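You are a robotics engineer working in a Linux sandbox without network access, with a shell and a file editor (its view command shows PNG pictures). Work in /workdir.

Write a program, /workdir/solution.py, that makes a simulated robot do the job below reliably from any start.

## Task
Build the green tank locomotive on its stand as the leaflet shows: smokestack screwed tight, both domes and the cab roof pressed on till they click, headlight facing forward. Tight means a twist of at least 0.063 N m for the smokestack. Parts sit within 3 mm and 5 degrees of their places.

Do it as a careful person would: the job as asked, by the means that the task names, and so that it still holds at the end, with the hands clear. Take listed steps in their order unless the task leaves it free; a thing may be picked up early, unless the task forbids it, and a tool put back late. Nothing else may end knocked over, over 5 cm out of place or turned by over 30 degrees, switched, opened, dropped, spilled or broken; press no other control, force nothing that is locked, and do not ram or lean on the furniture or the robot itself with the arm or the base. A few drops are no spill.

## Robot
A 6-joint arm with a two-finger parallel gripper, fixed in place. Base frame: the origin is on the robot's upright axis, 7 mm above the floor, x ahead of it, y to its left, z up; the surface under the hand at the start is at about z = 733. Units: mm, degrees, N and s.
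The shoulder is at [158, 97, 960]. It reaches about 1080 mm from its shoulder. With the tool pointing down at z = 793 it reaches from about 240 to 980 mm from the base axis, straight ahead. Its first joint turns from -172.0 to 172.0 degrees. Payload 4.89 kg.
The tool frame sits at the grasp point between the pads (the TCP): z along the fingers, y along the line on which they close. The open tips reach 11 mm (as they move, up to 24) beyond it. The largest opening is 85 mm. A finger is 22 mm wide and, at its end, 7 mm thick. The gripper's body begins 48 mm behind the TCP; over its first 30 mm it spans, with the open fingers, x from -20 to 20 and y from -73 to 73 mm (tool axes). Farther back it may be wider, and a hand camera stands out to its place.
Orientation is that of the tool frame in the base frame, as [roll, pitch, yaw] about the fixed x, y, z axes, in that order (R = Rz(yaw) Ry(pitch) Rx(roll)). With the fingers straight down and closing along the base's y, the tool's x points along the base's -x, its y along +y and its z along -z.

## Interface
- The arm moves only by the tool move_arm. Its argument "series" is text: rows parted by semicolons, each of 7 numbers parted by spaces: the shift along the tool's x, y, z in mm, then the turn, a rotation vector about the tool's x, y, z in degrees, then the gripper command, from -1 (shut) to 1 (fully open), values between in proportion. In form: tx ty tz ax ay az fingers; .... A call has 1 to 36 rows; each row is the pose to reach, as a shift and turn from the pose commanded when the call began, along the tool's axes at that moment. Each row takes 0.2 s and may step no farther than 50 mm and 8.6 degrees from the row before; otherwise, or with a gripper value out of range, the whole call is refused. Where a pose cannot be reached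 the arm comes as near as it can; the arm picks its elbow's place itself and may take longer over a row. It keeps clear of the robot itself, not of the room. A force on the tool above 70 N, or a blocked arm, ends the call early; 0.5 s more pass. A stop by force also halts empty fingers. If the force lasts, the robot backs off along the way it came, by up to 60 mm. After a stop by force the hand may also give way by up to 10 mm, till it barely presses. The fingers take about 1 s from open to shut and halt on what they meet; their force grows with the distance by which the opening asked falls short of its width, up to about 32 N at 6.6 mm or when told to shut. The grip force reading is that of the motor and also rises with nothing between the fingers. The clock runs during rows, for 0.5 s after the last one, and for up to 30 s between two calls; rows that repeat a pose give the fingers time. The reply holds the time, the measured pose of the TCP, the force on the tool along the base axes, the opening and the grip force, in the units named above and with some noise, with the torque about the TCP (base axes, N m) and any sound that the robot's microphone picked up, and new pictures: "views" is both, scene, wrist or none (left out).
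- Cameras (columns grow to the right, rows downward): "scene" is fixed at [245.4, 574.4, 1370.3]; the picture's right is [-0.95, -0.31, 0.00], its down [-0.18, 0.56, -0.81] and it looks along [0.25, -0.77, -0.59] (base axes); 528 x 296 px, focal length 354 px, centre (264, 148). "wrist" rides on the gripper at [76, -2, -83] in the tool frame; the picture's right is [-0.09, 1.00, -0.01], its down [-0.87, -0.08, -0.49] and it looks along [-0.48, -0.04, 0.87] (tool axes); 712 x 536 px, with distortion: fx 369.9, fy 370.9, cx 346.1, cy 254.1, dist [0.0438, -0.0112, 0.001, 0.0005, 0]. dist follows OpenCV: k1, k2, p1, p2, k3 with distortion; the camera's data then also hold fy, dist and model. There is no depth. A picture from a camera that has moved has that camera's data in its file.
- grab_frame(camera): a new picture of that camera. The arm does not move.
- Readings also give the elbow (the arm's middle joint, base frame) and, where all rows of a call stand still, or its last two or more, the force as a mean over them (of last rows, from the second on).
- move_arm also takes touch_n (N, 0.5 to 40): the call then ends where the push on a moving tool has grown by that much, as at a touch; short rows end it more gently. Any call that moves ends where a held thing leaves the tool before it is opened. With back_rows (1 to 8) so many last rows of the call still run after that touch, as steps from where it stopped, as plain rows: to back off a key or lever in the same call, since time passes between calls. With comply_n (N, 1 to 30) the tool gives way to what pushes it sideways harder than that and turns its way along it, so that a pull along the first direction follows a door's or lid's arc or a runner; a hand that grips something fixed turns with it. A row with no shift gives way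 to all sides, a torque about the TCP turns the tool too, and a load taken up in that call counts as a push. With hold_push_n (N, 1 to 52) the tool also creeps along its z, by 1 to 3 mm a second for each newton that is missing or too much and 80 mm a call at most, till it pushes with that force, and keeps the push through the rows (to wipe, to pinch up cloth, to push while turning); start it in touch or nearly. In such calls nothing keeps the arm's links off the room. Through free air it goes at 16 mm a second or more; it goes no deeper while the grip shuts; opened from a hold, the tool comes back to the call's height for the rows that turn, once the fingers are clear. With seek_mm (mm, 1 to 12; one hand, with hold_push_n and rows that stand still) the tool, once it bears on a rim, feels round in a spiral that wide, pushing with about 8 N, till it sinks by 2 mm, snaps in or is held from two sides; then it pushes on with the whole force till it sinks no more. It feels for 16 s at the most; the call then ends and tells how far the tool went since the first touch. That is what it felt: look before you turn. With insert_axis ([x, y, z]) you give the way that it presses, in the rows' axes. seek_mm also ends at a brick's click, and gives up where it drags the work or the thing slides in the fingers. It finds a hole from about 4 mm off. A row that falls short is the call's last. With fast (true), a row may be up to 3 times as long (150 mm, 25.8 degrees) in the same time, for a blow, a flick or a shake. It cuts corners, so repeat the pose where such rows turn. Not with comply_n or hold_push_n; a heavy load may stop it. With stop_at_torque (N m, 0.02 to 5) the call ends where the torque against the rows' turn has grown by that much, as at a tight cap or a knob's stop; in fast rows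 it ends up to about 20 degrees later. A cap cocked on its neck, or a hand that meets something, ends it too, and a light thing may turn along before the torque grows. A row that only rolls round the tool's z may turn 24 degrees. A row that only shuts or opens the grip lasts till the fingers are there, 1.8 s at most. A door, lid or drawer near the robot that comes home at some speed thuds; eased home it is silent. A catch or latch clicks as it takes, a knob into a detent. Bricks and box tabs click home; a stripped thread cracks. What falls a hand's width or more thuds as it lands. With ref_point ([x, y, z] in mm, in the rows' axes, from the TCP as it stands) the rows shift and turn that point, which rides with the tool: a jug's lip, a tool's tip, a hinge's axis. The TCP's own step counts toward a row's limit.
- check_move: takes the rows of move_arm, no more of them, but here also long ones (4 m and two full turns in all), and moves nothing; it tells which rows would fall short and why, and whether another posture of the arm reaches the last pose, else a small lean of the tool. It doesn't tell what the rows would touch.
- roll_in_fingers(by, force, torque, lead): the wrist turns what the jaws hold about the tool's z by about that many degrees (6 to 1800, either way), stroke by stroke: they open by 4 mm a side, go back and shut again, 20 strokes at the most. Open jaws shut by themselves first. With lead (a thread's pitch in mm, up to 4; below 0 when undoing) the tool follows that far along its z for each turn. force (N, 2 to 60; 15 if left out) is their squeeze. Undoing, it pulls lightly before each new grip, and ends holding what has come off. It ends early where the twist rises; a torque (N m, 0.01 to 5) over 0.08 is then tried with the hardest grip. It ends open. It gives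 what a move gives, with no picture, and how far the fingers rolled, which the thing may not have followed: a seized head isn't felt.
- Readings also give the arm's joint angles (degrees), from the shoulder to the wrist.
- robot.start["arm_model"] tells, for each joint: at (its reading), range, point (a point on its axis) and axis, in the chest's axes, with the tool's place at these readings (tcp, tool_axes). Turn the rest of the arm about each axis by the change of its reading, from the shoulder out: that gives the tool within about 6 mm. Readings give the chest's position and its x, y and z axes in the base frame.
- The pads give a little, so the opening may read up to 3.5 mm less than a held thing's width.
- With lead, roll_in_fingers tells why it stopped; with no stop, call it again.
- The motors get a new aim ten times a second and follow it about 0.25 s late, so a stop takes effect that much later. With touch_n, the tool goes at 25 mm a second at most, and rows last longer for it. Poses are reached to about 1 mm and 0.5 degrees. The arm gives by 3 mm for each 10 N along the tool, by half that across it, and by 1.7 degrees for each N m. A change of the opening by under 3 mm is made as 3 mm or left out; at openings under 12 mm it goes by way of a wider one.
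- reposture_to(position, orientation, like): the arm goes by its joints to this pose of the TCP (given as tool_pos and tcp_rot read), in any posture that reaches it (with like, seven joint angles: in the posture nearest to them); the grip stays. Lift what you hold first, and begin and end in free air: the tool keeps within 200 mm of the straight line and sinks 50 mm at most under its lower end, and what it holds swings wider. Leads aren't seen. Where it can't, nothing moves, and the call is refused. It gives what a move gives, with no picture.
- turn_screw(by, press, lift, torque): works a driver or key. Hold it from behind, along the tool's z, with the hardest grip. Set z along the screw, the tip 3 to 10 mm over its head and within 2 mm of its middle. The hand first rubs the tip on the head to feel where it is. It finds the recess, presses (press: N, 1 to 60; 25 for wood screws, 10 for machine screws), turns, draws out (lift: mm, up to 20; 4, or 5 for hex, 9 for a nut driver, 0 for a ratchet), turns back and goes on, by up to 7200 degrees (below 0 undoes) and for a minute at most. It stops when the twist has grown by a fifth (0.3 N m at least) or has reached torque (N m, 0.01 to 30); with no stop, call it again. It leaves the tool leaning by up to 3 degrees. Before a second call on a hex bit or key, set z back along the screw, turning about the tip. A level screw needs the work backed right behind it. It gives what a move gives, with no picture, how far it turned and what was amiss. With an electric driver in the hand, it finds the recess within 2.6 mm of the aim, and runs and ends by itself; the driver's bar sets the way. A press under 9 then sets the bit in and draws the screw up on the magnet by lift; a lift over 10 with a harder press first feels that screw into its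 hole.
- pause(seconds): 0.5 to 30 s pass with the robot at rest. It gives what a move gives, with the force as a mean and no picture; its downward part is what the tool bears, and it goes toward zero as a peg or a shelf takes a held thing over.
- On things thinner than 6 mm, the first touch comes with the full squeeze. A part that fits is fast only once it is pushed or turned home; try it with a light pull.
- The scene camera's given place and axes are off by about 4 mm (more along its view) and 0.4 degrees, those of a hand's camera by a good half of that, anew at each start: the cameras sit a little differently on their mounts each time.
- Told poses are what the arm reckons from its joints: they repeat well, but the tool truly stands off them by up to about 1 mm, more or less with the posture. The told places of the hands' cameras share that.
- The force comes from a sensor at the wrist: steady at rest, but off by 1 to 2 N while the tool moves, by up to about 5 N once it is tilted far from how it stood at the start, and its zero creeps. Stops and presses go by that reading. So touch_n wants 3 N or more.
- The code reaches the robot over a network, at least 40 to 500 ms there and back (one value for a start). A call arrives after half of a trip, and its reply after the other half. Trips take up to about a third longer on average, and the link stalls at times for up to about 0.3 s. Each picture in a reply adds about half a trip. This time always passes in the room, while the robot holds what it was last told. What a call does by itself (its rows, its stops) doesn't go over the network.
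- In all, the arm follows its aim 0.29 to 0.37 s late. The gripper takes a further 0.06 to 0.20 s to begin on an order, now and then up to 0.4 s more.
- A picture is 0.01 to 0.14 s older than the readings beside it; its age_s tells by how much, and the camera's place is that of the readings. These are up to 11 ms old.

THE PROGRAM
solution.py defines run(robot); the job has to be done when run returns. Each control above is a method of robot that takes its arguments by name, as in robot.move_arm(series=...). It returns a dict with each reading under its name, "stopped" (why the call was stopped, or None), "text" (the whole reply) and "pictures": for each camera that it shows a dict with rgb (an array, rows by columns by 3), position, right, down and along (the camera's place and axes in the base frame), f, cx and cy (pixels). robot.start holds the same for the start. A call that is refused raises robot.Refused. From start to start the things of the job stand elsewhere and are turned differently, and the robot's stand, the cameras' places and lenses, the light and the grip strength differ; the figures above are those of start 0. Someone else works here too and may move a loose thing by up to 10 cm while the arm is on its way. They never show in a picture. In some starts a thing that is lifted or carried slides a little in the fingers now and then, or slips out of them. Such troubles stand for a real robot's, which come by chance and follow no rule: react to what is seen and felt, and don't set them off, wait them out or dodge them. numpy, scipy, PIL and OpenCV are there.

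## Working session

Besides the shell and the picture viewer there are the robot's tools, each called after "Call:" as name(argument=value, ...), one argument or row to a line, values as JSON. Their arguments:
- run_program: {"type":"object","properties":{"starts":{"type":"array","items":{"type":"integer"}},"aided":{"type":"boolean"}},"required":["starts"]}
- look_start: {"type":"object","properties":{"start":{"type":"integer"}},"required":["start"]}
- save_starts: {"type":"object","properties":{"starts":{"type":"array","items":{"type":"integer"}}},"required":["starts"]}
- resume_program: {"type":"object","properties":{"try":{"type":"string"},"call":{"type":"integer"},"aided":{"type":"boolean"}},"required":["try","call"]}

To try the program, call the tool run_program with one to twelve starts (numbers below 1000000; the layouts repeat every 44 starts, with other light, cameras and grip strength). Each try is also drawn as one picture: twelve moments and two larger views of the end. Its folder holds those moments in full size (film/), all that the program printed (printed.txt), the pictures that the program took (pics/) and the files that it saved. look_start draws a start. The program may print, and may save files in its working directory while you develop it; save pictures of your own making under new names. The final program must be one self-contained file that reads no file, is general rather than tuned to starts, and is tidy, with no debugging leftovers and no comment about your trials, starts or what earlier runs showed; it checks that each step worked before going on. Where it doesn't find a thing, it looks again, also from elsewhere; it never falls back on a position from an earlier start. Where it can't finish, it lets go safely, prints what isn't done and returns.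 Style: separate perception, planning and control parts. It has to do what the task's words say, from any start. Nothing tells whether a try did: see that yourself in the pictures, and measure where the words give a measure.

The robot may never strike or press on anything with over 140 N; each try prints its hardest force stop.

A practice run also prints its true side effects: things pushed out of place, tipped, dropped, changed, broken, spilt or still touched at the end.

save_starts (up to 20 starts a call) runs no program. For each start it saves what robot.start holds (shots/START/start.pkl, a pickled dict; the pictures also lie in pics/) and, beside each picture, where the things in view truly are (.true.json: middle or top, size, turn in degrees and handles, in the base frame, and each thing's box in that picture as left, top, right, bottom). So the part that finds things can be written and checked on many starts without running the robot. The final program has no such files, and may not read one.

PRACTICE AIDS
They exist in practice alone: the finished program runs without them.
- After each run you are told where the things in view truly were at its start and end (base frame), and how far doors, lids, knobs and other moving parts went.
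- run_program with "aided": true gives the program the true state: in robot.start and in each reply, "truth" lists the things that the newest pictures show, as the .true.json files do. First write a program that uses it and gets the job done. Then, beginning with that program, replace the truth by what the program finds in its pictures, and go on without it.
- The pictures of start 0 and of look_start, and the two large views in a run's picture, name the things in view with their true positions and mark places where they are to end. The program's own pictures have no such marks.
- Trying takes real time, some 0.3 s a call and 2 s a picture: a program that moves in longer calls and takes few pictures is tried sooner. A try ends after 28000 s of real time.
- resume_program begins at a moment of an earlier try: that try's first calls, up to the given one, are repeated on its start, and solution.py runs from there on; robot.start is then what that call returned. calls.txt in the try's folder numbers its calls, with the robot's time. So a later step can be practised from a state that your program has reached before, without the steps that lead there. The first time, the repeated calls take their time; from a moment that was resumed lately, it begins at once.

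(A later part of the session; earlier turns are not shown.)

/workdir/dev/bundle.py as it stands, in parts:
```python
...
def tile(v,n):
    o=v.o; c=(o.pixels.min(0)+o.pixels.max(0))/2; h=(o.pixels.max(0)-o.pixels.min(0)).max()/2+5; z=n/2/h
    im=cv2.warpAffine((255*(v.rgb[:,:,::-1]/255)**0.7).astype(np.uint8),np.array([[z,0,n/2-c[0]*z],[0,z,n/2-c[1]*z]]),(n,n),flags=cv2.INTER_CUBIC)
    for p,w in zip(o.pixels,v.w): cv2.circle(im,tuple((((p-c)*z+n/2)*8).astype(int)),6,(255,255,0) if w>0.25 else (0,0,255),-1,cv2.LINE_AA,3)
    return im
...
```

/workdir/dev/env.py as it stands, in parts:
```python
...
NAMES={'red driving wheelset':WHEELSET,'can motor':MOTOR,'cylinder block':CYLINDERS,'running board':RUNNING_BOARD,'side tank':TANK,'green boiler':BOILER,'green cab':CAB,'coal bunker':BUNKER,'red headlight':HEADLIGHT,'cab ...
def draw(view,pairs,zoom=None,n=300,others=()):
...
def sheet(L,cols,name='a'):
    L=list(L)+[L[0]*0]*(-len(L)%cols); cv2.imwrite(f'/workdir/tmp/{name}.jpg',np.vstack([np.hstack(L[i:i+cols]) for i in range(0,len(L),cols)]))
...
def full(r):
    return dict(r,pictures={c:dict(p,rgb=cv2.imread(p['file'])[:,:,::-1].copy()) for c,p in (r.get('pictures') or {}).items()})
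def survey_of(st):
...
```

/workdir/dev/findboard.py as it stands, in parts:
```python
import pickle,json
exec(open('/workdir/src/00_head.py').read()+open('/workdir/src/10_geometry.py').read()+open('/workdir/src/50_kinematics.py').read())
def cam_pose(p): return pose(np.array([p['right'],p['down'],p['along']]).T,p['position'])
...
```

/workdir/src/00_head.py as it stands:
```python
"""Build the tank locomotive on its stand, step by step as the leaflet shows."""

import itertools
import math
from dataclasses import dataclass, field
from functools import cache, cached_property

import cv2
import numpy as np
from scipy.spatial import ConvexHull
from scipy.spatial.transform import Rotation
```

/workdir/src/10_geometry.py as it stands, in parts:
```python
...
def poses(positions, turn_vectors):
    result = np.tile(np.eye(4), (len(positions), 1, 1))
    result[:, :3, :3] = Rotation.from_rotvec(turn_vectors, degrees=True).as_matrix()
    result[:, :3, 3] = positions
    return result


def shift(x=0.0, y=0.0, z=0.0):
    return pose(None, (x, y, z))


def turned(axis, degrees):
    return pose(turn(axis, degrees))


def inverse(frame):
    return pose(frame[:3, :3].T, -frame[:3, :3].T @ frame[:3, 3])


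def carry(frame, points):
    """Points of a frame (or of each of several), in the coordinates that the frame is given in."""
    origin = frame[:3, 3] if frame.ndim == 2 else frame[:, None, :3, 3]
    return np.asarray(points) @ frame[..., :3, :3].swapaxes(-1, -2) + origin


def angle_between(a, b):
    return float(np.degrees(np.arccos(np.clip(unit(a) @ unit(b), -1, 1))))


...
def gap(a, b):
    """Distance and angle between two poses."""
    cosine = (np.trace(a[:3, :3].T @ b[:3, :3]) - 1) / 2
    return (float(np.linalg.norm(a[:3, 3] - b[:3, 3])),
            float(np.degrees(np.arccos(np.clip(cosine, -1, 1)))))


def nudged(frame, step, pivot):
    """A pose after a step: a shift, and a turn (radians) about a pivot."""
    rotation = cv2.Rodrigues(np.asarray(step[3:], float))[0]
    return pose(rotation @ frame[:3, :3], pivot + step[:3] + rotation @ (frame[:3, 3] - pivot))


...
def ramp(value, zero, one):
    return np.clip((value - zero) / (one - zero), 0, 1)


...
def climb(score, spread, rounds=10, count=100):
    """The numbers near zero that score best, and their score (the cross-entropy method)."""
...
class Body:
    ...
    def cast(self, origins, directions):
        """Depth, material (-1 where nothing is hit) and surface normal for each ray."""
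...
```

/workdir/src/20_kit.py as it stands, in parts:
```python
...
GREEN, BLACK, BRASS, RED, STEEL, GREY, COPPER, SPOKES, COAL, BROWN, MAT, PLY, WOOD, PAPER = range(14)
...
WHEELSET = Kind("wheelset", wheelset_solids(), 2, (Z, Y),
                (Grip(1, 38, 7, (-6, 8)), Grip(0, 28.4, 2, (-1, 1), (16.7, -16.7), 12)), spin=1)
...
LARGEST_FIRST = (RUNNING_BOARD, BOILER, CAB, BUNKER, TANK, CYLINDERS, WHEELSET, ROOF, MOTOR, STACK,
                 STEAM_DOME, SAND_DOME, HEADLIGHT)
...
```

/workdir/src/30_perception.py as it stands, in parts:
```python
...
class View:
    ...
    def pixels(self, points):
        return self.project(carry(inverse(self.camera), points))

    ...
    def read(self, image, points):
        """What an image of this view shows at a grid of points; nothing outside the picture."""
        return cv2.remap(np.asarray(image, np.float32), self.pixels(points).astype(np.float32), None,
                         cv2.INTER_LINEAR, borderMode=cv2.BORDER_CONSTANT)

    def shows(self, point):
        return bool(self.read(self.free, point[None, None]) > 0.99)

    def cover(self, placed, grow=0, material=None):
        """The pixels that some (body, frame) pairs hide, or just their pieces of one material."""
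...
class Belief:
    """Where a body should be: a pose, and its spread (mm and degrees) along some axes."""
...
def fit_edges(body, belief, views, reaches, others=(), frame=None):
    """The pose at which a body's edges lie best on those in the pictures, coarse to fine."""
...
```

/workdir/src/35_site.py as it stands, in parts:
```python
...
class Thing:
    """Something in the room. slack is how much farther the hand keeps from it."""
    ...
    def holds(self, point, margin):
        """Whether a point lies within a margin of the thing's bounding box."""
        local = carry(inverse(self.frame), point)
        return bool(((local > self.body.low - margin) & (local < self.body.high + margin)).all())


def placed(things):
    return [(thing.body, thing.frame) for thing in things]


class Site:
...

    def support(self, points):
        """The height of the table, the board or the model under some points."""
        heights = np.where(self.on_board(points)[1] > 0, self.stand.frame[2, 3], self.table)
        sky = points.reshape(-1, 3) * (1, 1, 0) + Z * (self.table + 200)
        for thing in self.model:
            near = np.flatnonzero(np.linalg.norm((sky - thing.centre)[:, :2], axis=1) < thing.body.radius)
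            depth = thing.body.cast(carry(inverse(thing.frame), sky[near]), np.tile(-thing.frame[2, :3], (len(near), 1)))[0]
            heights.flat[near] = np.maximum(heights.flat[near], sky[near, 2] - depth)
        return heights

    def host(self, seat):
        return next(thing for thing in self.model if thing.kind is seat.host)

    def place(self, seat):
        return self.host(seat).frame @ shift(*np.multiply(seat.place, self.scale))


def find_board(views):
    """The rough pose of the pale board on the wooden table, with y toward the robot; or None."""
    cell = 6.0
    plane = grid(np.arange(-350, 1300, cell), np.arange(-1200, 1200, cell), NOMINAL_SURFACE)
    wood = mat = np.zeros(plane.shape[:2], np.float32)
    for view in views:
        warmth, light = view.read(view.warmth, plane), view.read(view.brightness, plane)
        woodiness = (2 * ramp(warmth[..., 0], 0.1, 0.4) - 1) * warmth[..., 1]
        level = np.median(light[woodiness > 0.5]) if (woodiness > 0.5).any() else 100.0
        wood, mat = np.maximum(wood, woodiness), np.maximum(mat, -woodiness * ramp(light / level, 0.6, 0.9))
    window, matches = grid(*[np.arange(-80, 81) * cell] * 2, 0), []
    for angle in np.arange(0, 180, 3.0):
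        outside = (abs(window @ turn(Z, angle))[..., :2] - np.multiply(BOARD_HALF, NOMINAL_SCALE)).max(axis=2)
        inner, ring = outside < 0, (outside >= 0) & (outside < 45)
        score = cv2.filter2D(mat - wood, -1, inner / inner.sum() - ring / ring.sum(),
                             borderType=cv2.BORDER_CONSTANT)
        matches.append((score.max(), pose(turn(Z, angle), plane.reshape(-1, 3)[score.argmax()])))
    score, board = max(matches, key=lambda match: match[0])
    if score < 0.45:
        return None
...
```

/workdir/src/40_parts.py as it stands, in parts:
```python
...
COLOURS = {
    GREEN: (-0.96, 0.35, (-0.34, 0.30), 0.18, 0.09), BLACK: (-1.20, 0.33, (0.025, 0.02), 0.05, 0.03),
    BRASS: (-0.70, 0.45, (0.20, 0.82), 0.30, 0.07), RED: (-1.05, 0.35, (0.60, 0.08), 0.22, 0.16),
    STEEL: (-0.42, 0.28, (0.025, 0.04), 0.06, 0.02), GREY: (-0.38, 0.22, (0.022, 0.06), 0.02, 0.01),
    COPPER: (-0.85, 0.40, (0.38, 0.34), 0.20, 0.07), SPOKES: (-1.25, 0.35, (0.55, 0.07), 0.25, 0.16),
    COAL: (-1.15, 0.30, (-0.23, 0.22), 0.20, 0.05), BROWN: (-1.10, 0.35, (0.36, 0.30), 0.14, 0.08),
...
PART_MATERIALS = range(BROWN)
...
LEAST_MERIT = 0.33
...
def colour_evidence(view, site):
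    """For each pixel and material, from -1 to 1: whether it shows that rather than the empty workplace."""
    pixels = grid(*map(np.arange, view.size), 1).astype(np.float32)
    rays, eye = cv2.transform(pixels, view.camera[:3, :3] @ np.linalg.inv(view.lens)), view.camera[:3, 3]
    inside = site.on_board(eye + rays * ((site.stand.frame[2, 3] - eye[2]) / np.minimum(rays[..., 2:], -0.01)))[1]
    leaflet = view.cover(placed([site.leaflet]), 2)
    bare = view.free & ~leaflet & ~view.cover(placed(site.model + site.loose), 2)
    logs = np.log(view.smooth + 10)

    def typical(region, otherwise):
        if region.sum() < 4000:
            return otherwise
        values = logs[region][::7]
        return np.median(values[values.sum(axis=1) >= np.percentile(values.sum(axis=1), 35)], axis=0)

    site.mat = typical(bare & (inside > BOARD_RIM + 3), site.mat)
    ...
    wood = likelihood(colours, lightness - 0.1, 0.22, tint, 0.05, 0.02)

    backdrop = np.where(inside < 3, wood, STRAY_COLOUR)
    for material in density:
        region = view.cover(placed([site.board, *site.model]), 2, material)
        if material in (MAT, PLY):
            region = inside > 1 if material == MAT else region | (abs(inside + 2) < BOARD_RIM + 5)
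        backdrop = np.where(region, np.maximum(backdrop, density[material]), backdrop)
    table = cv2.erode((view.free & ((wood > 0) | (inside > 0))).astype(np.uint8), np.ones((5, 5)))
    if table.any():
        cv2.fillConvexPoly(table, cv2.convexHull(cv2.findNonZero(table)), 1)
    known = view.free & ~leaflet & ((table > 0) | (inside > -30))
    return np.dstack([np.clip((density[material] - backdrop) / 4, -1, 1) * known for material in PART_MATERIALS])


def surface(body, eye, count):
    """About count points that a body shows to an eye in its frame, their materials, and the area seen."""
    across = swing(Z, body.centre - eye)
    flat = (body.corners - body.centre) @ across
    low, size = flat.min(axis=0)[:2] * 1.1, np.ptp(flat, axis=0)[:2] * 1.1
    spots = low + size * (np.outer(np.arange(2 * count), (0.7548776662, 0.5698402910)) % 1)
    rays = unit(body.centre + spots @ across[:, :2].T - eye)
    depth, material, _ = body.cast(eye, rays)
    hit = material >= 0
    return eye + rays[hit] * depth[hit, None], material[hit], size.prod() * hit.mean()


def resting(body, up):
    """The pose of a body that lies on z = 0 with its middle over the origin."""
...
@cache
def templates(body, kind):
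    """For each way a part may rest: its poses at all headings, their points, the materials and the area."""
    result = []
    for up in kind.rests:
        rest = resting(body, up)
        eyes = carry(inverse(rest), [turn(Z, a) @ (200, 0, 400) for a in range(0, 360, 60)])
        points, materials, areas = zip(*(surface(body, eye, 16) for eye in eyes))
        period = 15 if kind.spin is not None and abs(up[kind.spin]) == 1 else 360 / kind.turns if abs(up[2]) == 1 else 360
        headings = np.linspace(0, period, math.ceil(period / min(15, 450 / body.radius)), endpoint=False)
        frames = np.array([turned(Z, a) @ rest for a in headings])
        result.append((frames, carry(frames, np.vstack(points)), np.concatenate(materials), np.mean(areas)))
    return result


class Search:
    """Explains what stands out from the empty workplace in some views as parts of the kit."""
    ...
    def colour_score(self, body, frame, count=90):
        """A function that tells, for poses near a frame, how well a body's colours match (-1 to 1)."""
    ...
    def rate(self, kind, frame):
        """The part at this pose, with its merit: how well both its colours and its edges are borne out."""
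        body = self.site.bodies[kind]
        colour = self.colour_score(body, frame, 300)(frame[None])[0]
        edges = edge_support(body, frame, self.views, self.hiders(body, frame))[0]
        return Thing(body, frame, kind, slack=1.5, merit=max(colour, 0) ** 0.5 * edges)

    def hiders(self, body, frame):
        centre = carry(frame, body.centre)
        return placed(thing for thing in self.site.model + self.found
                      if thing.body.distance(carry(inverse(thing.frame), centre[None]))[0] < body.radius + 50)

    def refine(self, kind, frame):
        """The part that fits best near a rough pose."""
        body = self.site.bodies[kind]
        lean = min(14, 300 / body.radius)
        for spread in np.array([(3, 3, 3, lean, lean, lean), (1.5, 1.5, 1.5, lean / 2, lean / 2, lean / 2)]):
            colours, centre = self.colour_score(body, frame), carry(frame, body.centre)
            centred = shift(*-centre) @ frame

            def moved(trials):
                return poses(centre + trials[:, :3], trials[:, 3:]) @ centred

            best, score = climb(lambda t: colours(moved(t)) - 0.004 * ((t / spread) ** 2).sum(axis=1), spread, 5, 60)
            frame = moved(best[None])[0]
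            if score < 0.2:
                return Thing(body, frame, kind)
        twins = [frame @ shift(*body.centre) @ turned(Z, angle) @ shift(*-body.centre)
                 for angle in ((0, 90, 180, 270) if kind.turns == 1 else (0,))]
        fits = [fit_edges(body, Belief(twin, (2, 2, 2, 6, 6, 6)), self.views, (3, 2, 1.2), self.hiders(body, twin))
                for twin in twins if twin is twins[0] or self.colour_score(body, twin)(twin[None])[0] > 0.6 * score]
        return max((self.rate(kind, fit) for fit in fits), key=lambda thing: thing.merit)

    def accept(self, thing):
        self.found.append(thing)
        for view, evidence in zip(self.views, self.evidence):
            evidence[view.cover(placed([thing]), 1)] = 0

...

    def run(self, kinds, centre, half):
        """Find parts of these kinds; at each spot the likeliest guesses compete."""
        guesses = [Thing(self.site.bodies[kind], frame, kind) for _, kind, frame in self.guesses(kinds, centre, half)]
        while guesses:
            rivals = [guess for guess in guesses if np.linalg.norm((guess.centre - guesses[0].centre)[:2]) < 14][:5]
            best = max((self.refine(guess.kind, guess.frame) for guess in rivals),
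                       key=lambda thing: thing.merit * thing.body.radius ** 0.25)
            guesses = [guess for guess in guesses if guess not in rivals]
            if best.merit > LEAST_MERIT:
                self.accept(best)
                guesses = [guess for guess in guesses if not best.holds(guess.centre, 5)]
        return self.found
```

```bash
cd /workdir && cat src/50_kinematics.py src/55_planning.py src/70_control.py
```

```text
# ======================================================================================
# Planning: the arm's kinematics
# ======================================================================================

class Kinematics:
    """Closed-form inverse kinematics for the elbow-up posture, from the robot's arm model."""

    def __init__(self, start):
        model = start["arm_model"]
        point, axis = np.array(model["point"]), np.array(model["axis"])
        side, tcp = axis[1], np.array(model["tcp"])

        def planar(v):
            return float(np.linalg.norm(v - (v @ side) * side))

        self.origin = point[0] + start["chest position"]
        self.upper, self.fore = planar(point[3] - point[1]), planar(point[4] - point[3])
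        self.offset = float((point[5] - point[0]) @ side)
        self.fore_offset = float((point[4] - point[0]) @ side)
        self.link = abs(float((tcp - point[5]) @ axis[5]))
        self.hand = float((tcp - point[5]) @ axis[6])
        self.low, self.high = np.array(model["range"]).T

    def wrist_axes(self, position, along):
        """Wrist centre, first joint, the arm plane's normal and the last link's direction."""
        centre = position - self.hand * along
        x, y = (centre - self.origin)[:2]
        first = math.atan2(y, x) - math.asin(min(1.0, self.offset / max(math.hypot(x, y), 1.0)))
        side = np.array([-math.sin(first), math.cos(first), 0.0])
        link = np.array([-along[2] * side[1], along[2] * side[0],
                         along[0] * side[1] - along[1] * side[0]])
        return centre, first, side, link / max(math.sqrt(link @ link), 1e-9)

    def solve(self, tool):
        """Joint angles and the centres of the wrist's housings; None if out of reach."""
        along = tool[:3, 2]
        centre, first, side, link = self.wrist_axes(tool[:3, 3], along)
        out = np.array([side[1], -side[0], 0.0])
        knuckle = centre - self.link * link
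        u, z = (knuckle - self.origin) @ out, knuckle[2] - self.origin[2]
        cosine = (u * u + z * z - self.upper ** 2 - self.fore ** 2) / (2 * self.upper * self.fore)
        if abs(cosine) >= 1:
            return None
        elbow = math.acos(cosine)
        shoulder = math.atan2(u, z) - math.atan2(self.fore * math.sin(elbow),
                                                 self.upper + self.fore * cosine)
        pitch = math.atan2(-link[2], link @ out)
        joints = np.degrees([first, shoulder, 0.0, elbow, shoulder + elbow - pitch,
                             math.acos(along @ side),
                             math.atan2(tool[:3, 1] @ link, -tool[:3, 0] @ link)])
        forearm_end = knuckle - (self.offset - self.fore_offset) * side
        return joints, np.array([centre, knuckle, forearm_end])

    def roll(self, tool):
        """The last joint's angle at a pose."""
        link = self.wrist_axes(tool[:3, 3], tool[:3, 2])[3]
        return math.degrees(math.atan2(tool[:3, 1] @ link, -tool[:3, 0] @ link))

    def reaches(self, tool, spare=5.0):
        """Whether a pose lies well within the joints' ranges, away from stretch and fold."""
        solution = self.solve(tool)
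        if solution is None:
            return False
        joints = solution[0]
        moving = self.high > self.low
        inside = (joints > self.low + spare) & (joints < self.high - spare)
        return bool(inside[moving].all() and 12 < joints[3] < 155 and joints[4] < 208
                    and 25 < joints[5] < 155)

    def between(self, a, b, share):
        """A pose on the straight way from a to b that keeps the last joint within its range."""
        position = a[:3, 3] + share * (b[:3, 3] - a[:3, 3])
        along = unit(a[:3, 2] + share * (b[:3, 2] - a[:3, 2]))
        roll = self.roll(a) + share * (self.roll(b) - self.roll(a))
        x = turn(along, roll) @ -self.wrist_axes(position, along)[3]
        return pose(np.column_stack([x, np.cross(along, x), along]), position)
# ======================================================================================
# Planning: free ways, viewpoints and grasps
# ======================================================================================

HOUSING_RADIUS = 62.0
MOST_LEAN = 62.0


def box_distances(boxes, points):
    """Each point's distance from the nearest of some boxes, along the axis that parts them most."""
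    return np.maximum(boxes[:, :1] - points, points - boxes[:, 1:]).max(axis=2).min(axis=0)


def box_corners(boxes):
    return np.concatenate([boxes[:, ends, range(3)] for ends in itertools.product((0, 1), repeat=3)])


def alike(kind):
    """The turns of a part that leave it looking and fitting the same."""
    spins = np.arange(0, 360, 15) if kind.spin == 1 else [0]
    return np.array([turned(Z, 360 * k / kind.turns) @ turned(Y, spin)
                     for k in range(kind.turns) for spin in spins])


@cache
def holds(kind, scale):
    """All ways to hold a part: the tool's poses in the part's frame, the widths and the costs."""
    options = []
    for grip in kind.grips:
        closing, level, width = AXES[grip.axis], AXES[1 - grip.axis], grip.width * scale
        patch = scale * np.array([level * u + Z * (z - np.mean(grip.heights)) for z in np.linspace(*grip.heights, 7)
                                  for u in np.linspace(-grip.length, grip.length, 5)])
        leans = [0] if grip.axis == kind.spin else range(-180, 180, 15)
        for side, lean in itertools.product((closing, -closing), leans):
            along = turn(closing, lean) @ -Z
            rotation = np.column_stack([np.cross(side, along), side, along])
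            across, _, deep = (patch @ rotation).T
            for aside, short in itertools.product((0, 4, -4, 8, -8, 12, -12), (0, 2, 4.5, 7)):
                tip = min(deep.max() + 2, 11) - short
                covered = np.mean((abs(across - aside) < PAD_HALF - 0.5) & (deep < tip - 0.8))
                for middle in grip.middles if covered > 0.4 else ():
                    centre = scale * (level * middle + Z * np.mean(grip.heights))
                    options.append((pose(rotation, centre + rotation @ (aside, 0, tip - tip_reach(width))), width,
                                    grip.cost + 0.06 * abs(middle) + 6 * (1 - covered) + 0.15 * (abs(aside) + short)))
    return [np.array(column) for column in zip(*options)]


@dataclass
class Stance:
    """The hand at a part: the tool's pose, the part's pose and how far the fingers may open."""
    cost: float = np.inf
    tool: np.ndarray = None
    part: np.ndarray = None
    opening: float = None


@dataclass
class Transfer:
    """One hold that suits both the place where a part lies and the place where it is to go."""
    width: float
    take: Stance
    leave: Stance


class Planner:
    """Finds poses and ways for the hand that keep clear of all that is known."""

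    def __init__(self, start):
        self.kinematics = Kinematics(start)
        self.mount = inverse(tool_pose(start)) @ camera_pose(start["pictures"]["wrist"])
        self.site = None
        self.floor = NOMINAL_SURFACE + 70

    def gaps(self, boxes, frame, things, mirror=False):
        """The distance from some boxes in a frame to each thing, where that is short, and to the floor."""
        back = inverse(frame)

        def distances(points):
            local = carry(back, points)
            local[:, 1] = abs(local[:, 1]) if mirror else local[:, 1]
            return box_distances(boxes, local)

        corners = box_corners(boxes)
        corners = carry(frame, np.vstack([corners, corners * (1, -1, 1)]) if mirror else corners)
        gaps = [corners[:, 2].min() - self.floor]
        for thing in things:
            least = max(corners[:, 2].min() - thing.corners[:, 2].max(),
                        distances(thing.centre[None])[0] - thing.body.radius)
            if least < 20:
                least = min(distances(carry(thing.frame, thing.body.wire)).min(),
                            thing.body.distance(carry(inverse(thing.frame), corners)).min())
            gaps.append(least - thing.slack)
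        return np.array(gaps)

    def hand_gaps(self, tool, opening, things):
        return self.gaps(hand_boxes(opening), tool, things, mirror=True)

    def arm_fits(self, tool):
        """Whether the arm reaches a pose, with its wrist above the work and clear of the leaflet."""
        if not self.kinematics.reaches(tool):
            return False
        if self.site is None:
            return True
        housings, leaflet = self.kinematics.solve(tool)[1], self.site.leaflet
        local = self.site.on_board(housings)[0]
        return bool(local[:, 2].min() > 110 + HOUSING_RADIUS and abs(local[:, 0]).max() < BOARD_HALF[0] + 130
                    and leaflet.body.distance(carry(inverse(leaflet.frame), housings)).min() > HOUSING_RADIUS + 15)

    def clearance(self, tool, opening, load=None):
        """The least room round the hand and its load, a Thing whose frame is given in the tool's."""
        if not self.arm_fits(tool):
            return -np.inf
        things = self.site.things if self.site else []
        least = self.hand_gaps(tool, opening, things).min()
        if load is not None:
            least = min(least, self.gaps(np.array([[load.body.low, load.body.high]]), tool @ load.frame, things).min())
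        return least

    def routes(self, start, end, opening, load=None):
        """Lists of waypoints from start to end through free air, the shortest first."""
        ends = [(tool, max(self.clearance(tool, opening, load), -5) - 1) for tool in (start, end)]

        def free(a, b):
            distance, roll = gap(a, b)[0], abs(self.kinematics.roll(a) - self.kinematics.roll(b))
            count = math.ceil(max(distance / 15, roll / 8, angle_between(a[:3, 2], b[:3, 2]) / 4, 1))
            for share in np.arange(1, count + 1) / count:
                tool = self.kinematics.between(a, b, share)
                wanted = min(12, *(room + 0.3 * np.linalg.norm(tool[:2, 3] - at[:2, 3]) for at, room in ends))
                if self.clearance(tool, opening, load) < wanted:
                    return False
            return True

        if free(start, end):
            yield [end]
        low, high = sorted((start[2, 3], end[2, 3]))
        front = self.site.stand.frame[:3, 1] if self.site else -unit(end[:3, 3] * (1, 1, 0))
        heights = [low + rise for rise in (40, 90) if low + rise < high - 20] + [high + rise for rise in (0, 35, 80, 140)]
        for aside, height in itertools.product((0, 70, -70, 140), heights):
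            over = [shift(*(front * aside + Z * max(0, height - tool[2, 3]))) @ tool for tool in (start, end)]
            way = [start, *over, end]
            if all(free(*way[k:k + 2]) for k in (1, 0, 2)):
                yield [b for a, b in zip(way, way[1:]) if max(gap(a, b)) > 0.01]

    def viewpoint(self, target, distance, bearing, slant, side=0.0):
        """The tool's pose for a look at target along a bearing, slanted from straight down."""
        ray = self.mount[:3, :3] @ unit((side, -0.22, 1))
        rotation = turn(Z, bearing) @ DOWN @ turn(Y, math.degrees(math.atan2(-ray[0], ray[2])) - slant)
        return pose(rotation, target - rotation @ (ray * distance + self.mount[:3, 3]))

    def viewpoints(self, target, distance, bearing, slant, side=0.0):
        """Free poses for that look or, failing that, for ones like it."""
        changes = itertools.product((0, 20, 45, 80, -30), (0, 25, -25, 60, -60, 100, -100, 180), (0, 15, -15, 30))
        for farther, swerve, lean in sorted(changes, key=lambda c: abs(c[0]) + abs(c[1]) + 2 * abs(c[2])):
            tool = self.viewpoint(target, distance + farther, bearing + swerve, slant + lean, side)
            if self.clearance(tool, FULL_OPENING) > 10:
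                yield tool

    def stance(self, body, frames, hold, width, things, roll, most_lean, limit):
        """The best way, under a cost limit, to have the hand at a part that may lie in several frames."""
        tools = frames @ hold
        leans = np.degrees(np.arccos(np.clip(-tools[:, 2, 2], -1, 1)))
        options = sorted((0.08 * leans[k] + 0.006 * abs(self.kinematics.roll(tools[k]) - roll), k)
                         for k in np.flatnonzero(leans <= most_lean))
        best = Stance(limit)
        softness = np.array([1.0] + [1.0 + 2 * thing.slack for thing in things])
        for cost, k in options:
            if cost >= best.cost:
                break
            tool = tools[k]
            if not (self.arm_fits(tool) and self.arm_fits(shift(z=50) @ tool) and self.arm_fits(tool @ shift(z=-45))):
                continue
            shut = self.hand_gaps(tool, width, things)
            for margin, price in ((16, 0), (8, 0.8)) if shut.min() > 0.7 else ():
                gaps = np.minimum(shut, self.hand_gaps(tool, width + margin, things))
                total = cost + price + 4 * np.exp(-np.maximum(gaps, 0) / softness).sum()
                if (gaps.min() > 0.7 and total < best.cost
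                        and self.hand_gaps(tool, width + margin, [Thing(body, frames[k])])[1] > 1):
                    best = Stance(total, tool, frames[k], width + margin)
        return best if best.tool is not None else None

    def transfer(self, part, goals, tool, most_lean=MOST_LEAN):
        """The best hold for bringing a part to one of several frames; None if no hold suits both."""
        frames = part.frame @ alike(part.kind)
        options, widths, costs = holds(part.kind, self.site.scale)
        leans = [np.degrees(np.arccos(np.clip(-(side[:, 2, :3] @ options[:, :3, 2].T).min(axis=0), -1, 1)))
                 for side in (frames, goals)]
        bounds = np.where((leans[0] <= MOST_LEAN) & (leans[1] <= most_lean), costs + 0.08 * sum(leans), np.inf)
        things = [thing for thing in self.site.things if thing is not part]
        best, least = None, 40.0
        for tried, k in enumerate(np.argsort(bounds)):
            if bounds[k] >= least or tried > (400 if best is None else 40):
                break
            take = self.stance(part.body, frames, options[k], widths[k], things, self.kinematics.roll(tool),
                               MOST_LEAN, least - costs[k] - 0.08 * leans[1][k])
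            leave = take and self.stance(part.body, goals, options[k], widths[k], things,
                                         self.kinematics.roll(take.tool), most_lean, least - costs[k] - take.cost)
            if leave:
                best, least = Transfer(widths[k], take, leave), costs[k] + take.cost + leave.cost
        return best
# ======================================================================================
# Control: moving the arm and the fingers
# ======================================================================================

class Setback(Exception):
    """A step did not work out; the job takes a new look and tries again."""


class Arm:
    """Turns poses into rows for the robot and keeps its newest readings."""

    ROW_MM, ROW_DEGREES, ROW_SECONDS, ROWS = 42.0, 7.6, 0.2, 36

    def __init__(self, robot, kinematics):
        self.robot, self.kinematics = robot, kinematics
        self.opening = FULL_OPENING
        self.reading = robot.start

    @property
    def tool(self):
        return tool_pose(self.reading)

    @property
    def width(self):
        return self.reading["width"]

    @property
    def force(self):
        return np.array(self.reading["ft_force"])

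    def series(self, targets):
        """Rows from the measured pose, so that each move makes up for the last one's error."""
        back, rows, previous = inverse(self.tool), [], np.zeros(3)
        grip = float(np.clip(2 * self.opening / FULL_OPENING - 1, -1, 1))
        for step in back @ np.array(targets):
            short = turn_vector(step[:3, :3])
            previous = min((short, short - 360 * unit(short)), key=lambda v: np.linalg.norm(v - previous))
            rows.append(" ".join(f"{v:.3f}" for v in (*step[:3, 3], *previous, grip)))
        return ";".join(rows)

    def send(self, targets, look=False, **options):
        self.reading = self.robot.move_arm(series=self.series(targets), views="wrist" if look else "none",
                                           **options)
        return self.reading

    def leg(self, a, b, pace=1.0, settle=True):
        """Rows from a to b, slowing down at the end if the tool is to come to rest there."""
        fine = [self.kinematics.between(a, b, share) for share in np.linspace(0, 1, 9)]
        steps = np.array([gap(p, q) for p, q in zip(fine, fine[1:])]).max(axis=0) * 8
        rows = max(steps[0] / self.ROW_MM, steps[1] / self.ROW_DEGREES) / pace
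        weights = np.ones(max(1, math.ceil(rows)))
        if settle and rows * pace > 0.3:
            weights = np.append(np.ones(max(1, math.ceil(rows - 0.5))), [0.4, 0.1])
        return [self.kinematics.between(a, b, s) for s in np.cumsum(weights) / weights.sum()]

    def rows(self, waypoints, pace=1.0):
        stops = [self.tool, *waypoints]
        return [row for a, b in zip(stops, stops[1:]) for row in self.leg(a, b, pace)]

    def can_follow(self, waypoints):
        """Ask the robot whether it would reach every pose on the way."""
        rows = self.rows(waypoints)
        rows = rows[::-1][::math.ceil(len(rows) / self.ROWS)][::-1]
        try:
            return "short" not in self.robot.check_move(series=self.series(rows))["text"]
        except self.robot.Refused:
            return False

    def follow(self, waypoints, pace=1.0, look=False):
        """Move through free air; a stop or a pose out of reach is a setback."""
        rows = self.rows(waypoints, pace) + [waypoints[-1]]
        while rows:
            count = len(rows) if len(rows) <= self.ROWS else min(self.ROWS - 1, len(rows) - 5)
            batch, rows = rows[:count], rows[count:]
            reply = self.send(batch + batch[-1:] * bool(rows), look and not rows)
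            distance, angle = gap(self.tool, batch[-1])
            if reply["stopped"] or distance > 8 or angle > 2.5:
                raise Setback(f"the arm fell short of its aim ({reply['stopped']})")
            if rows:
                rows = self.leg(self.tool, rows[0], settle=False) + rows[1:]
        return self.reading
```

View /workdir/tmp/a.jpg

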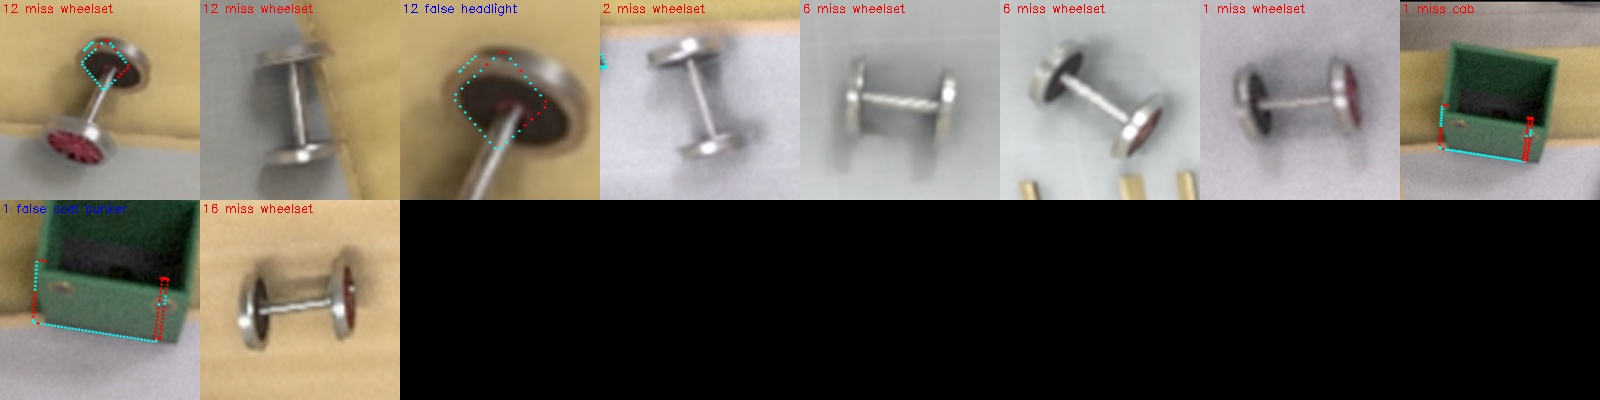

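View /workdir/tmp/b.jpg

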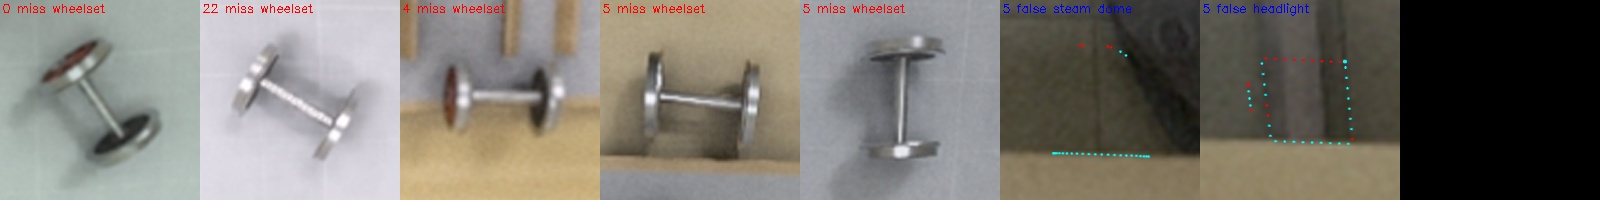

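View /workdir/start0/pics/000_wrist.png

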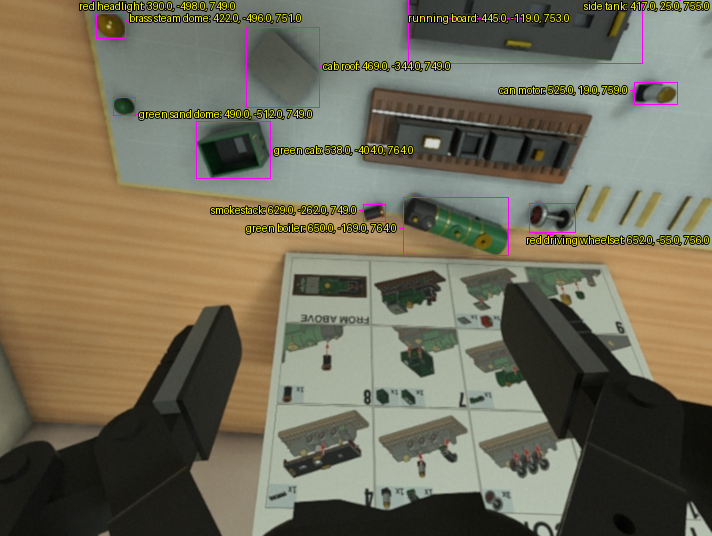

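```bash
cd /workdir && python - <<'EOF'
import re
p='src/40_parts.py'; s=open(p).read()
old=s[s.index("    table = cv2.erode((view.free"):s.index("def surface(")]
new='''    table = cv2.erode((view.free & ((wood > 0) | (inside > 0))).astype(np.uint8), np.ones((5, 5)))
    if table.any():
        cv2.fillConvexPoly(table, cv2.convexHull(cv2.findNonZero(table)), 1)
    evidence = np.dstack([np.clip((density[material] - backdrop) / 4, -1, 1) for material in PART_MATERIALS])
    pixels_per_mm = view.focal / (eye[2] - site.stand.frame[2, 3])
    evidence[..., STEEL] = np.where(model, evidence[..., STEEL],
                                    np.maximum(evidence[..., STEEL], glint(colours, pixels_per_mm)))
    return evidence * (view.free & ~leaflet & ((table > 0) | (inside > -30)))[..., None]


def glint(colours, pixels_per_mm):
    """From -1 to 1, whether each pixel lies among the colourless streaks that polished steel shows."""
    size = 2 * round(1.6 * pixels_per_mm) + 1
    disc = cv2.getStructuringElement(cv2.MORPH_ELLIPSE, (size, size))
    streaks = cv2.morphologyEx(colours[..., 0], cv2.MORPH_TOPHAT, disc)
    grey = ramp(np.linalg.norm(colours[..., 1:] - COLOURS[STEEL][2], axis=2), 0.22, 0.12)
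    return 2 * grey * ramp(cv2.dilate(streaks * grey, disc), 0.03, 0.12) - 1


'''
s=s.replace(old,new)
s=s.replace('''    leaflet = view.cover(placed([site.leaflet]), 2)
    bare = view.free & ~leaflet & ~view.cover(placed(site.model + site.loose), 2)
''','''    leaflet, model = view.cover(placed([site.leaflet]), 2), view.cover(placed(site.model), 2)
    bare = view.free & ~leaflet & ~model & ~view.cover(placed(site.loose), 2)
''')
open(p,'w').write(s)
EOF
cd dev && cat > t8.py <<'EOF'
from env import *
ims=[]
for st in (6,22,2,5):
    site,V,W,T=survey_of(st); S=Search(site,V)
    for o in T:
        if NAMES[o['name']] is WHEELSET:
            c=np.array(o['centre']); k=min(range(8),key=lambda k:np.linalg.norm(V[k].camera[:3,3]-c)-999*V[k].shows(c)); p=V[k].pixels(c)
            A=np.array([[2,0,66-2*p[0]],[0,2,66-2*p[1]]]); e=S.evidence[k]
            ims.append(np.vstack([cv2.warpAffine(im,A,(132,132)) for im in (V[k].rgb[:,:,::-1].astype(np.uint8),(127+127*e[...,[STEEL]*3]).astype(np.uint8),(127+127*e[...,[BLACK,BLACK,SPOKES]]).astype(np.uint8))]))
sheet(ims,12)
EOF
python t8.py
```

```text
(no output)
```

View /workdir/tmp/a.jpg

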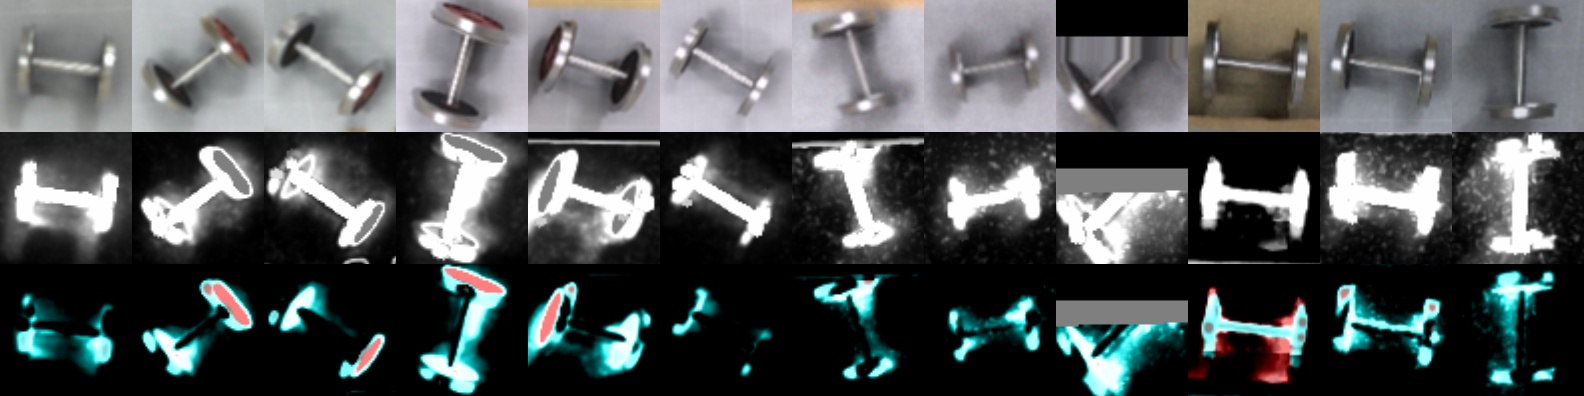

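```bash
cd /workdir && python - <<'EOF'
p='src/00_head.py'; s=open(p).read()
s=s.replace("from scipy.spatial import ConvexHull","from scipy.optimize import linprog\nfrom scipy.spatial import ConvexHull"); open(p,'w').write(s)
p='src/35_site.py'; s=open(p).read()
old=s[s.index("    def support(self, points):"):s.index("    def host(self, seat):")]
new='''    def support(self, points):
        """The height of the table, the board or the model under some points."""
        sky = points.reshape(-1, 3) * (1, 1, 0) + Z * (self.table + 200)
        depths = np.full(len(sky), 200.0)
        for thing in (self.board, *self.model):
            near = np.flatnonzero(np.linalg.norm((sky - thing.centre)[:, :2], axis=1) < thing.body.radius)
            down = np.tile(-thing.frame[2, :3], (len(near), 1))
            depths[near] = np.minimum(depths[near], thing.body.cast(carry(inverse(thing.frame), sky[near]), down)[0])
        return (sky[:, 2] - depths).reshape(points.shape[:-1])

    def lay(self, body, frame):
        """How a body comes to lie when it is set down level at a frame and tips as the ground lets it."""
        for most in (0.2, 0.2, 0.1, 0.05, 0):
            points, centre = carry(frame, body.wire), carry(frame, body.centre)
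            heights = self.support(points)
            room = points[:, 2] - heights
            if np.ptp(heights) < 1 or not most:
                return shift(z=-room.min()) @ frame
            lifts = np.column_stack([np.ones(len(points)), np.cross(points - centre, Z)[:, :2]])
            rise, *tip = linprog((1, 0, 0), -lifts, room, bounds=[(None, None), *[(-most, most)] * 2]).x
            if rise > -room.min() - 0.1:
                return shift(z=-room.min()) @ frame
            frame = nudged(frame, np.array([0, 0, rise, *tip, 0]), centre)

    def rests(self, body, frame, reach):
        """The different ways in which a body that is set down within reach of a frame may lie."""
        frames = []
        for aside in reach * np.array([(0, 0), (1, 0), (-1, 0), (0, 1), (0, -1)]) @ self.stand.frame[:3, :2].T:
            lying = shift(*-aside) @ self.lay(body, shift(*aside) @ frame)
            if all(gap(lying, other)[0] > 3 or gap(lying, other)[1] > 200 / body.radius for other in frames):
                frames.append(lying)
        level = len(frames) == 1 and gap(frames[0], frame)[1] < 0.5
        sink, lean = (0.4, 0.7) if level else (2, min(10, 200 / body.radius))
        return [Belief(lying, (3, 3, sink, lean, lean, min(14, 300 / body.radius))) for lying in frames]

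'''
s=s.replace(old,new); open(p,'w').write(s)
p='src/40_parts.py'; s=open(p).read()
old=s[s.index("    def refine(self, kind, frame):"):s.index("    def accept(self, thing):")]
new='''    def match_colours(self, body, belief):
        """The pose near a belief at which a body's colours match best, and how well they do."""
        colours, centre = self.colour_score(body, belief.frame), carry(belief.frame, body.centre)
        spread = np.array(belief.spread)

        def moved(trials):
            return poses(centre + trials[:, :3], trials[:, 3:]) @ shift(*-centre) @ belief.frame

        best, score = climb(lambda t: colours(moved(t)) - 0.004 * ((t / spread) ** 2).sum(axis=1), spread, 7, 60)
        return moved(best[None])[0], score

    def refine(self, kind, beliefs):
        """The part that fits best near any of some rough poses."""
        body = self.site.bodies[kind]
        matches = [self.match_colours(body, belief) for belief in beliefs]
        fits = [Thing(body, matches[0][0], kind)]
        for belief, (frame, score) in zip(beliefs, matches):
            if score < max(0.2, *(other - 0.12 for _, other in matches)):
                continue
            for angle in (0, 90, 180, 270) if kind.turns == 1 else (0,):
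                twin = frame @ shift(*body.centre) @ turned(Z, angle) @ shift(*-body.centre)
                if angle == 0 or self.colour_score(body, twin)(twin[None])[0] > 0.6 * score:
                    fits.append(self.rate(kind, fit_edges(body, Belief(twin, belief.spread), self.views, (3, 2, 1.2),
                                                          self.hiders(body, twin))))
        return max(fits, key=lambda thing: thing.merit)

'''
s=s.replace(old,new)
old=s[s.index("    def run(self, kinds, centre, half):"):]
new='''    def run(self, kinds, centre, half):
        """Find parts of these kinds; at each spot the likeliest guesses compete."""
        guesses = [Thing(self.site.bodies[kind], frame, kind) for _, kind, frame in self.guesses(kinds, centre, half)]
        while guesses:
            near = max(14, 0.7 * guesses[0].body.radius)
            rivals = [guess for guess in guesses if np.linalg.norm((guess.centre - guesses[0].centre)[:2]) < near][:6]
            best = max((self.refine(guess.kind, self.site.rests(guess.body, guess.frame, 5)) for guess in rivals),
                       key=lambda thing: thing.merit * thing.body.radius ** 0.25 * (1.15 if lies_as_usual(thing) else 1))
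            guesses = [guess for guess in guesses if guess not in rivals]
            if best.merit > LEAST_MERIT:
                self.accept(best)
                guesses = [guess for guess in guesses if not best.holds(guess.centre, 5)]
        return self.found
'''
s=s.replace(old,new)
s=s.replace('''@cache
def templates''','''def lies_as_usual(thing):
    return abs(angle_between(thing.frame[:3, 2], Z) - angle_between(thing.kind.rests[0], Z)) < 35


@cache
def templates''')
open(p,'w').write(s)
EOF
cd dev && (python t7.py a 12 2 6 1 16 > ../tmp/a.txt 2>&1 & python t7.py b 0 19 22 4 5 > ../tmp/b.txt 2>&1; wait); cat ../tmp/a.txt ../tmp/b.txt
```

```text
  MISS wheelset 16 [196. 215.  11.] 3
  false headlight 0.36 [200. 228.  -1.]
12 16 [129] 0.7 10.5 [(0.39, 'cab'), (0.39, 'cylinder block'), (0.47, 'wheelset')]
  pose headlight 0 0 91 0.71
2 16 [149] 0.6 10.3 [(0.5, 'cab'), (0.58, 'cylinder block'), (0.58, 'wheelset')]
6 16 [121] 0.6 9.3 [(0.45, 'headlight'), (0.46, 'cab'), (0.5, 'wheelset')]
1 16 [140] 0.5 11.7 [(0.4, 'cylinder block'), (0.41, 'cab'), (0.42, 'wheelset')]
16 16 [134] 0.6 11.1 [(0.35, 'wheelset'), (0.58, 'cab'), (0.65, 'wheelset')]
0 16 [134] 0.7 10.9 [(0.53, 'cab'), (0.55, 'wheelset'), (0.57, 'motor')]
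  MISS side tank 90 [258. 227.  -4.] 2
  pose headlight 90 0 1 0.57
  false coal bunker 0.71 [258. 227.  -4.]
19 16 [101] 0.7 8.1 [(0.55, 'wheelset'), (0.57, 'headlight'), (0.58, 'wheelset')]
22 16 [125] 0.6 10.3 [(0.59, 'wheelset'), (0.6, 'wheelset'), (0.61, 'cab')]
  MISS wheelset 0 [210. -97.  15.] 4
4 15 [150] 0.6 10.8 [(0.48, 'cab'), (0.53, 'wheelset'), (0.54, 'wheelset')]
5 16 [239] 0.6 14.7 [(0.45, 'wheelset'), (0.46, 'cab'), (0.58, 'wheelset')]
```

```bash
cd /workdir/dev && cat > t8.py <<'EOF'
from env import *
ims=[]
for st,names in ((12,('cab','cylinder block')),(2,('headlight',)),(6,('headlight','cab')),(1,('cylinder block','wheelset')),(16,('wheelset',)),(19,('headlight','coal bunker')),(4,())):
    site,V,W,T=survey_of(st); S=Search(site,V)
    if st in(4,12):
        for o in T:
            if NAMES[o['name']] is WHEELSET:
                c=np.array(o['centre'])
                for g in S.guesses(LARGEST_FIRST,c,(20,20))[:7]:
                    t=S.refine(g[1],site.rests(site.bodies[g[1]],g[2],5)); print(st,round(g[0]),g[1].name,carry(g[2],site.bodies[g[1]].centre)-c,t.centre-c,round(t.merit,2))
                print()
    for t in S.run(LARGEST_FIRST,site.board.centre,(470,290)) if names else ():
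        if t.kind.name in names:
            v=min(V,key=lambda v:np.linalg.norm(v.camera[:3,3]-t.centre)-999*v.shows(t.centre)); ims.append(draw(v,placed([t]),placed([t])[0],200)); cv2.putText(ims[-1],f'{st} {t.kind.name} {t.merit:.2f}',(2,12),0,0.4,(255,0,0))
sheet(ims,7)
EOF
python t8.py
```

```text
12 155 smokestack [-1.64 14.69 -7.35] [-0.8  14.45 -7.38] 0.23
12 149 headlight [ -6.57  11.27 -12.77] [ -6.22  12.69 -12.84] 0.26
12 146 headlight [ -2.4   10.51 -12.77] [ -3.63  10.91 -12.67] 0.29
12 145 headlight [ -4.1   12.98 -11.77] [ -4.84  13.77 -11.63] 0.32
12 139 headlight [ -4.11  12.98 -10.58] [ -5.18  12.35 -10.95] 0.34
12 138 smokestack [ -5.81  15.45 -10.62] [ -5.54  12.07 -10.25] 0.15
12 137 steam dome [-1.64 14.68 -9.32] [-3.18 12.75 -9.89] 0.23

12 175 motor [-4.69 -2.01 -6.11] [-0.59 -3.49 -6.16] 0.22
12 158 wheelset [-4.69 -2.    0.71] [ 0.61 -0.31 -0.18] 0.47

12 313 wheelset [-2.23 -0.3   0.71] [ 0.19 -1.16 -0.18] 0.58
12 196 motor [ 0.25  1.4  -6.1 ] [ 3.47 -1.3  -5.95] 0.22
12 110 wheelset [ 4.06 22.27  0.69] [ 6.09 16.42  0.76] 0.0
12 106 wheelset [-22.15  -3.13   0.7 ] [-17.33  -4.33   1.27] 0.0
12 106 headlight [-12.85 -11.3   -7.  ] [ -9.76 -11.39  -6.45] 0.23
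12 100 headlight [-15.32 -13.01  -8.  ] [-11.07 -12.71  -7.3 ] 0.21
12 99 headlight [-12.85 -11.3   -8.  ] [ -9.76 -11.81  -7.23] 0.21

4 114 wheelset [-2.41  3.35  0.61] [-0.88  1.25  0.33] 0.45
4 105 wheelset [-4.21 24.49  0.6 ] [-5.42 22.77  2.1 ] 0.0
4 84 motor [-4.71  5.28 -6.05] [-2.6   5.39 -4.12] 0.0
4 41 headlight [-18.24 -10.77  -5.76] [-11.79  -6.62  -5.66] 0.0
4 40 headlight [-15.95 -12.71  -6.92] [-8.58 -9.29 -6.64] 0.0
4 38 headlight [ 9.19 17.11 -7.91] [ 6.89 10.35 -5.65] 0.0
4 37 headlight [ 9.19 17.11 -6.94] [ 6.22  9.81 -4.43] 0.0

4 279 wheelset [-0.12  1.41  0.55] [-0.7   1.11 -0.05] 0.54
4 133 motor [-2.05 -0.88 -6.11] [-0.55  1.92 -6.25] 0.22
4 103 wheelset [  0.1  -26.24   0.56] [ -0.86 -20.04   0.6 ] 0.0
4 92 motor [ 11.71 -12.49  -6.1 ] [ 1.06 -3.69 -5.99] 0.0

4 244 wheelset [-0.12  1.41  0.57] [-0.56  1.07  0.05] 0.53
4 166 motor [-2.05 -0.88 -6.08] [-0.09 -1.37 -5.9 ] 0.2
4 81 motor [ 9.19 17.11 -6.09] [ 0.52  3.58 -5.53] 0.21
4 71 smokestack [ 3.03 14.45 -5.84] [ 3.5  15.17 -5.74] 0.0
4 66 smokestack [ -5.2  -13.92  -5.83] [ -5.3  -12.65  -5.73] 0.0
4 52 headlight [ -5.2  -13.92  -7.93] [ -2.6  -13.26  -7.56] 0.0
4 51 headlight [ 7.26 14.81 -7.95] [ 4.15 14.25 -7.67] 0.0
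```

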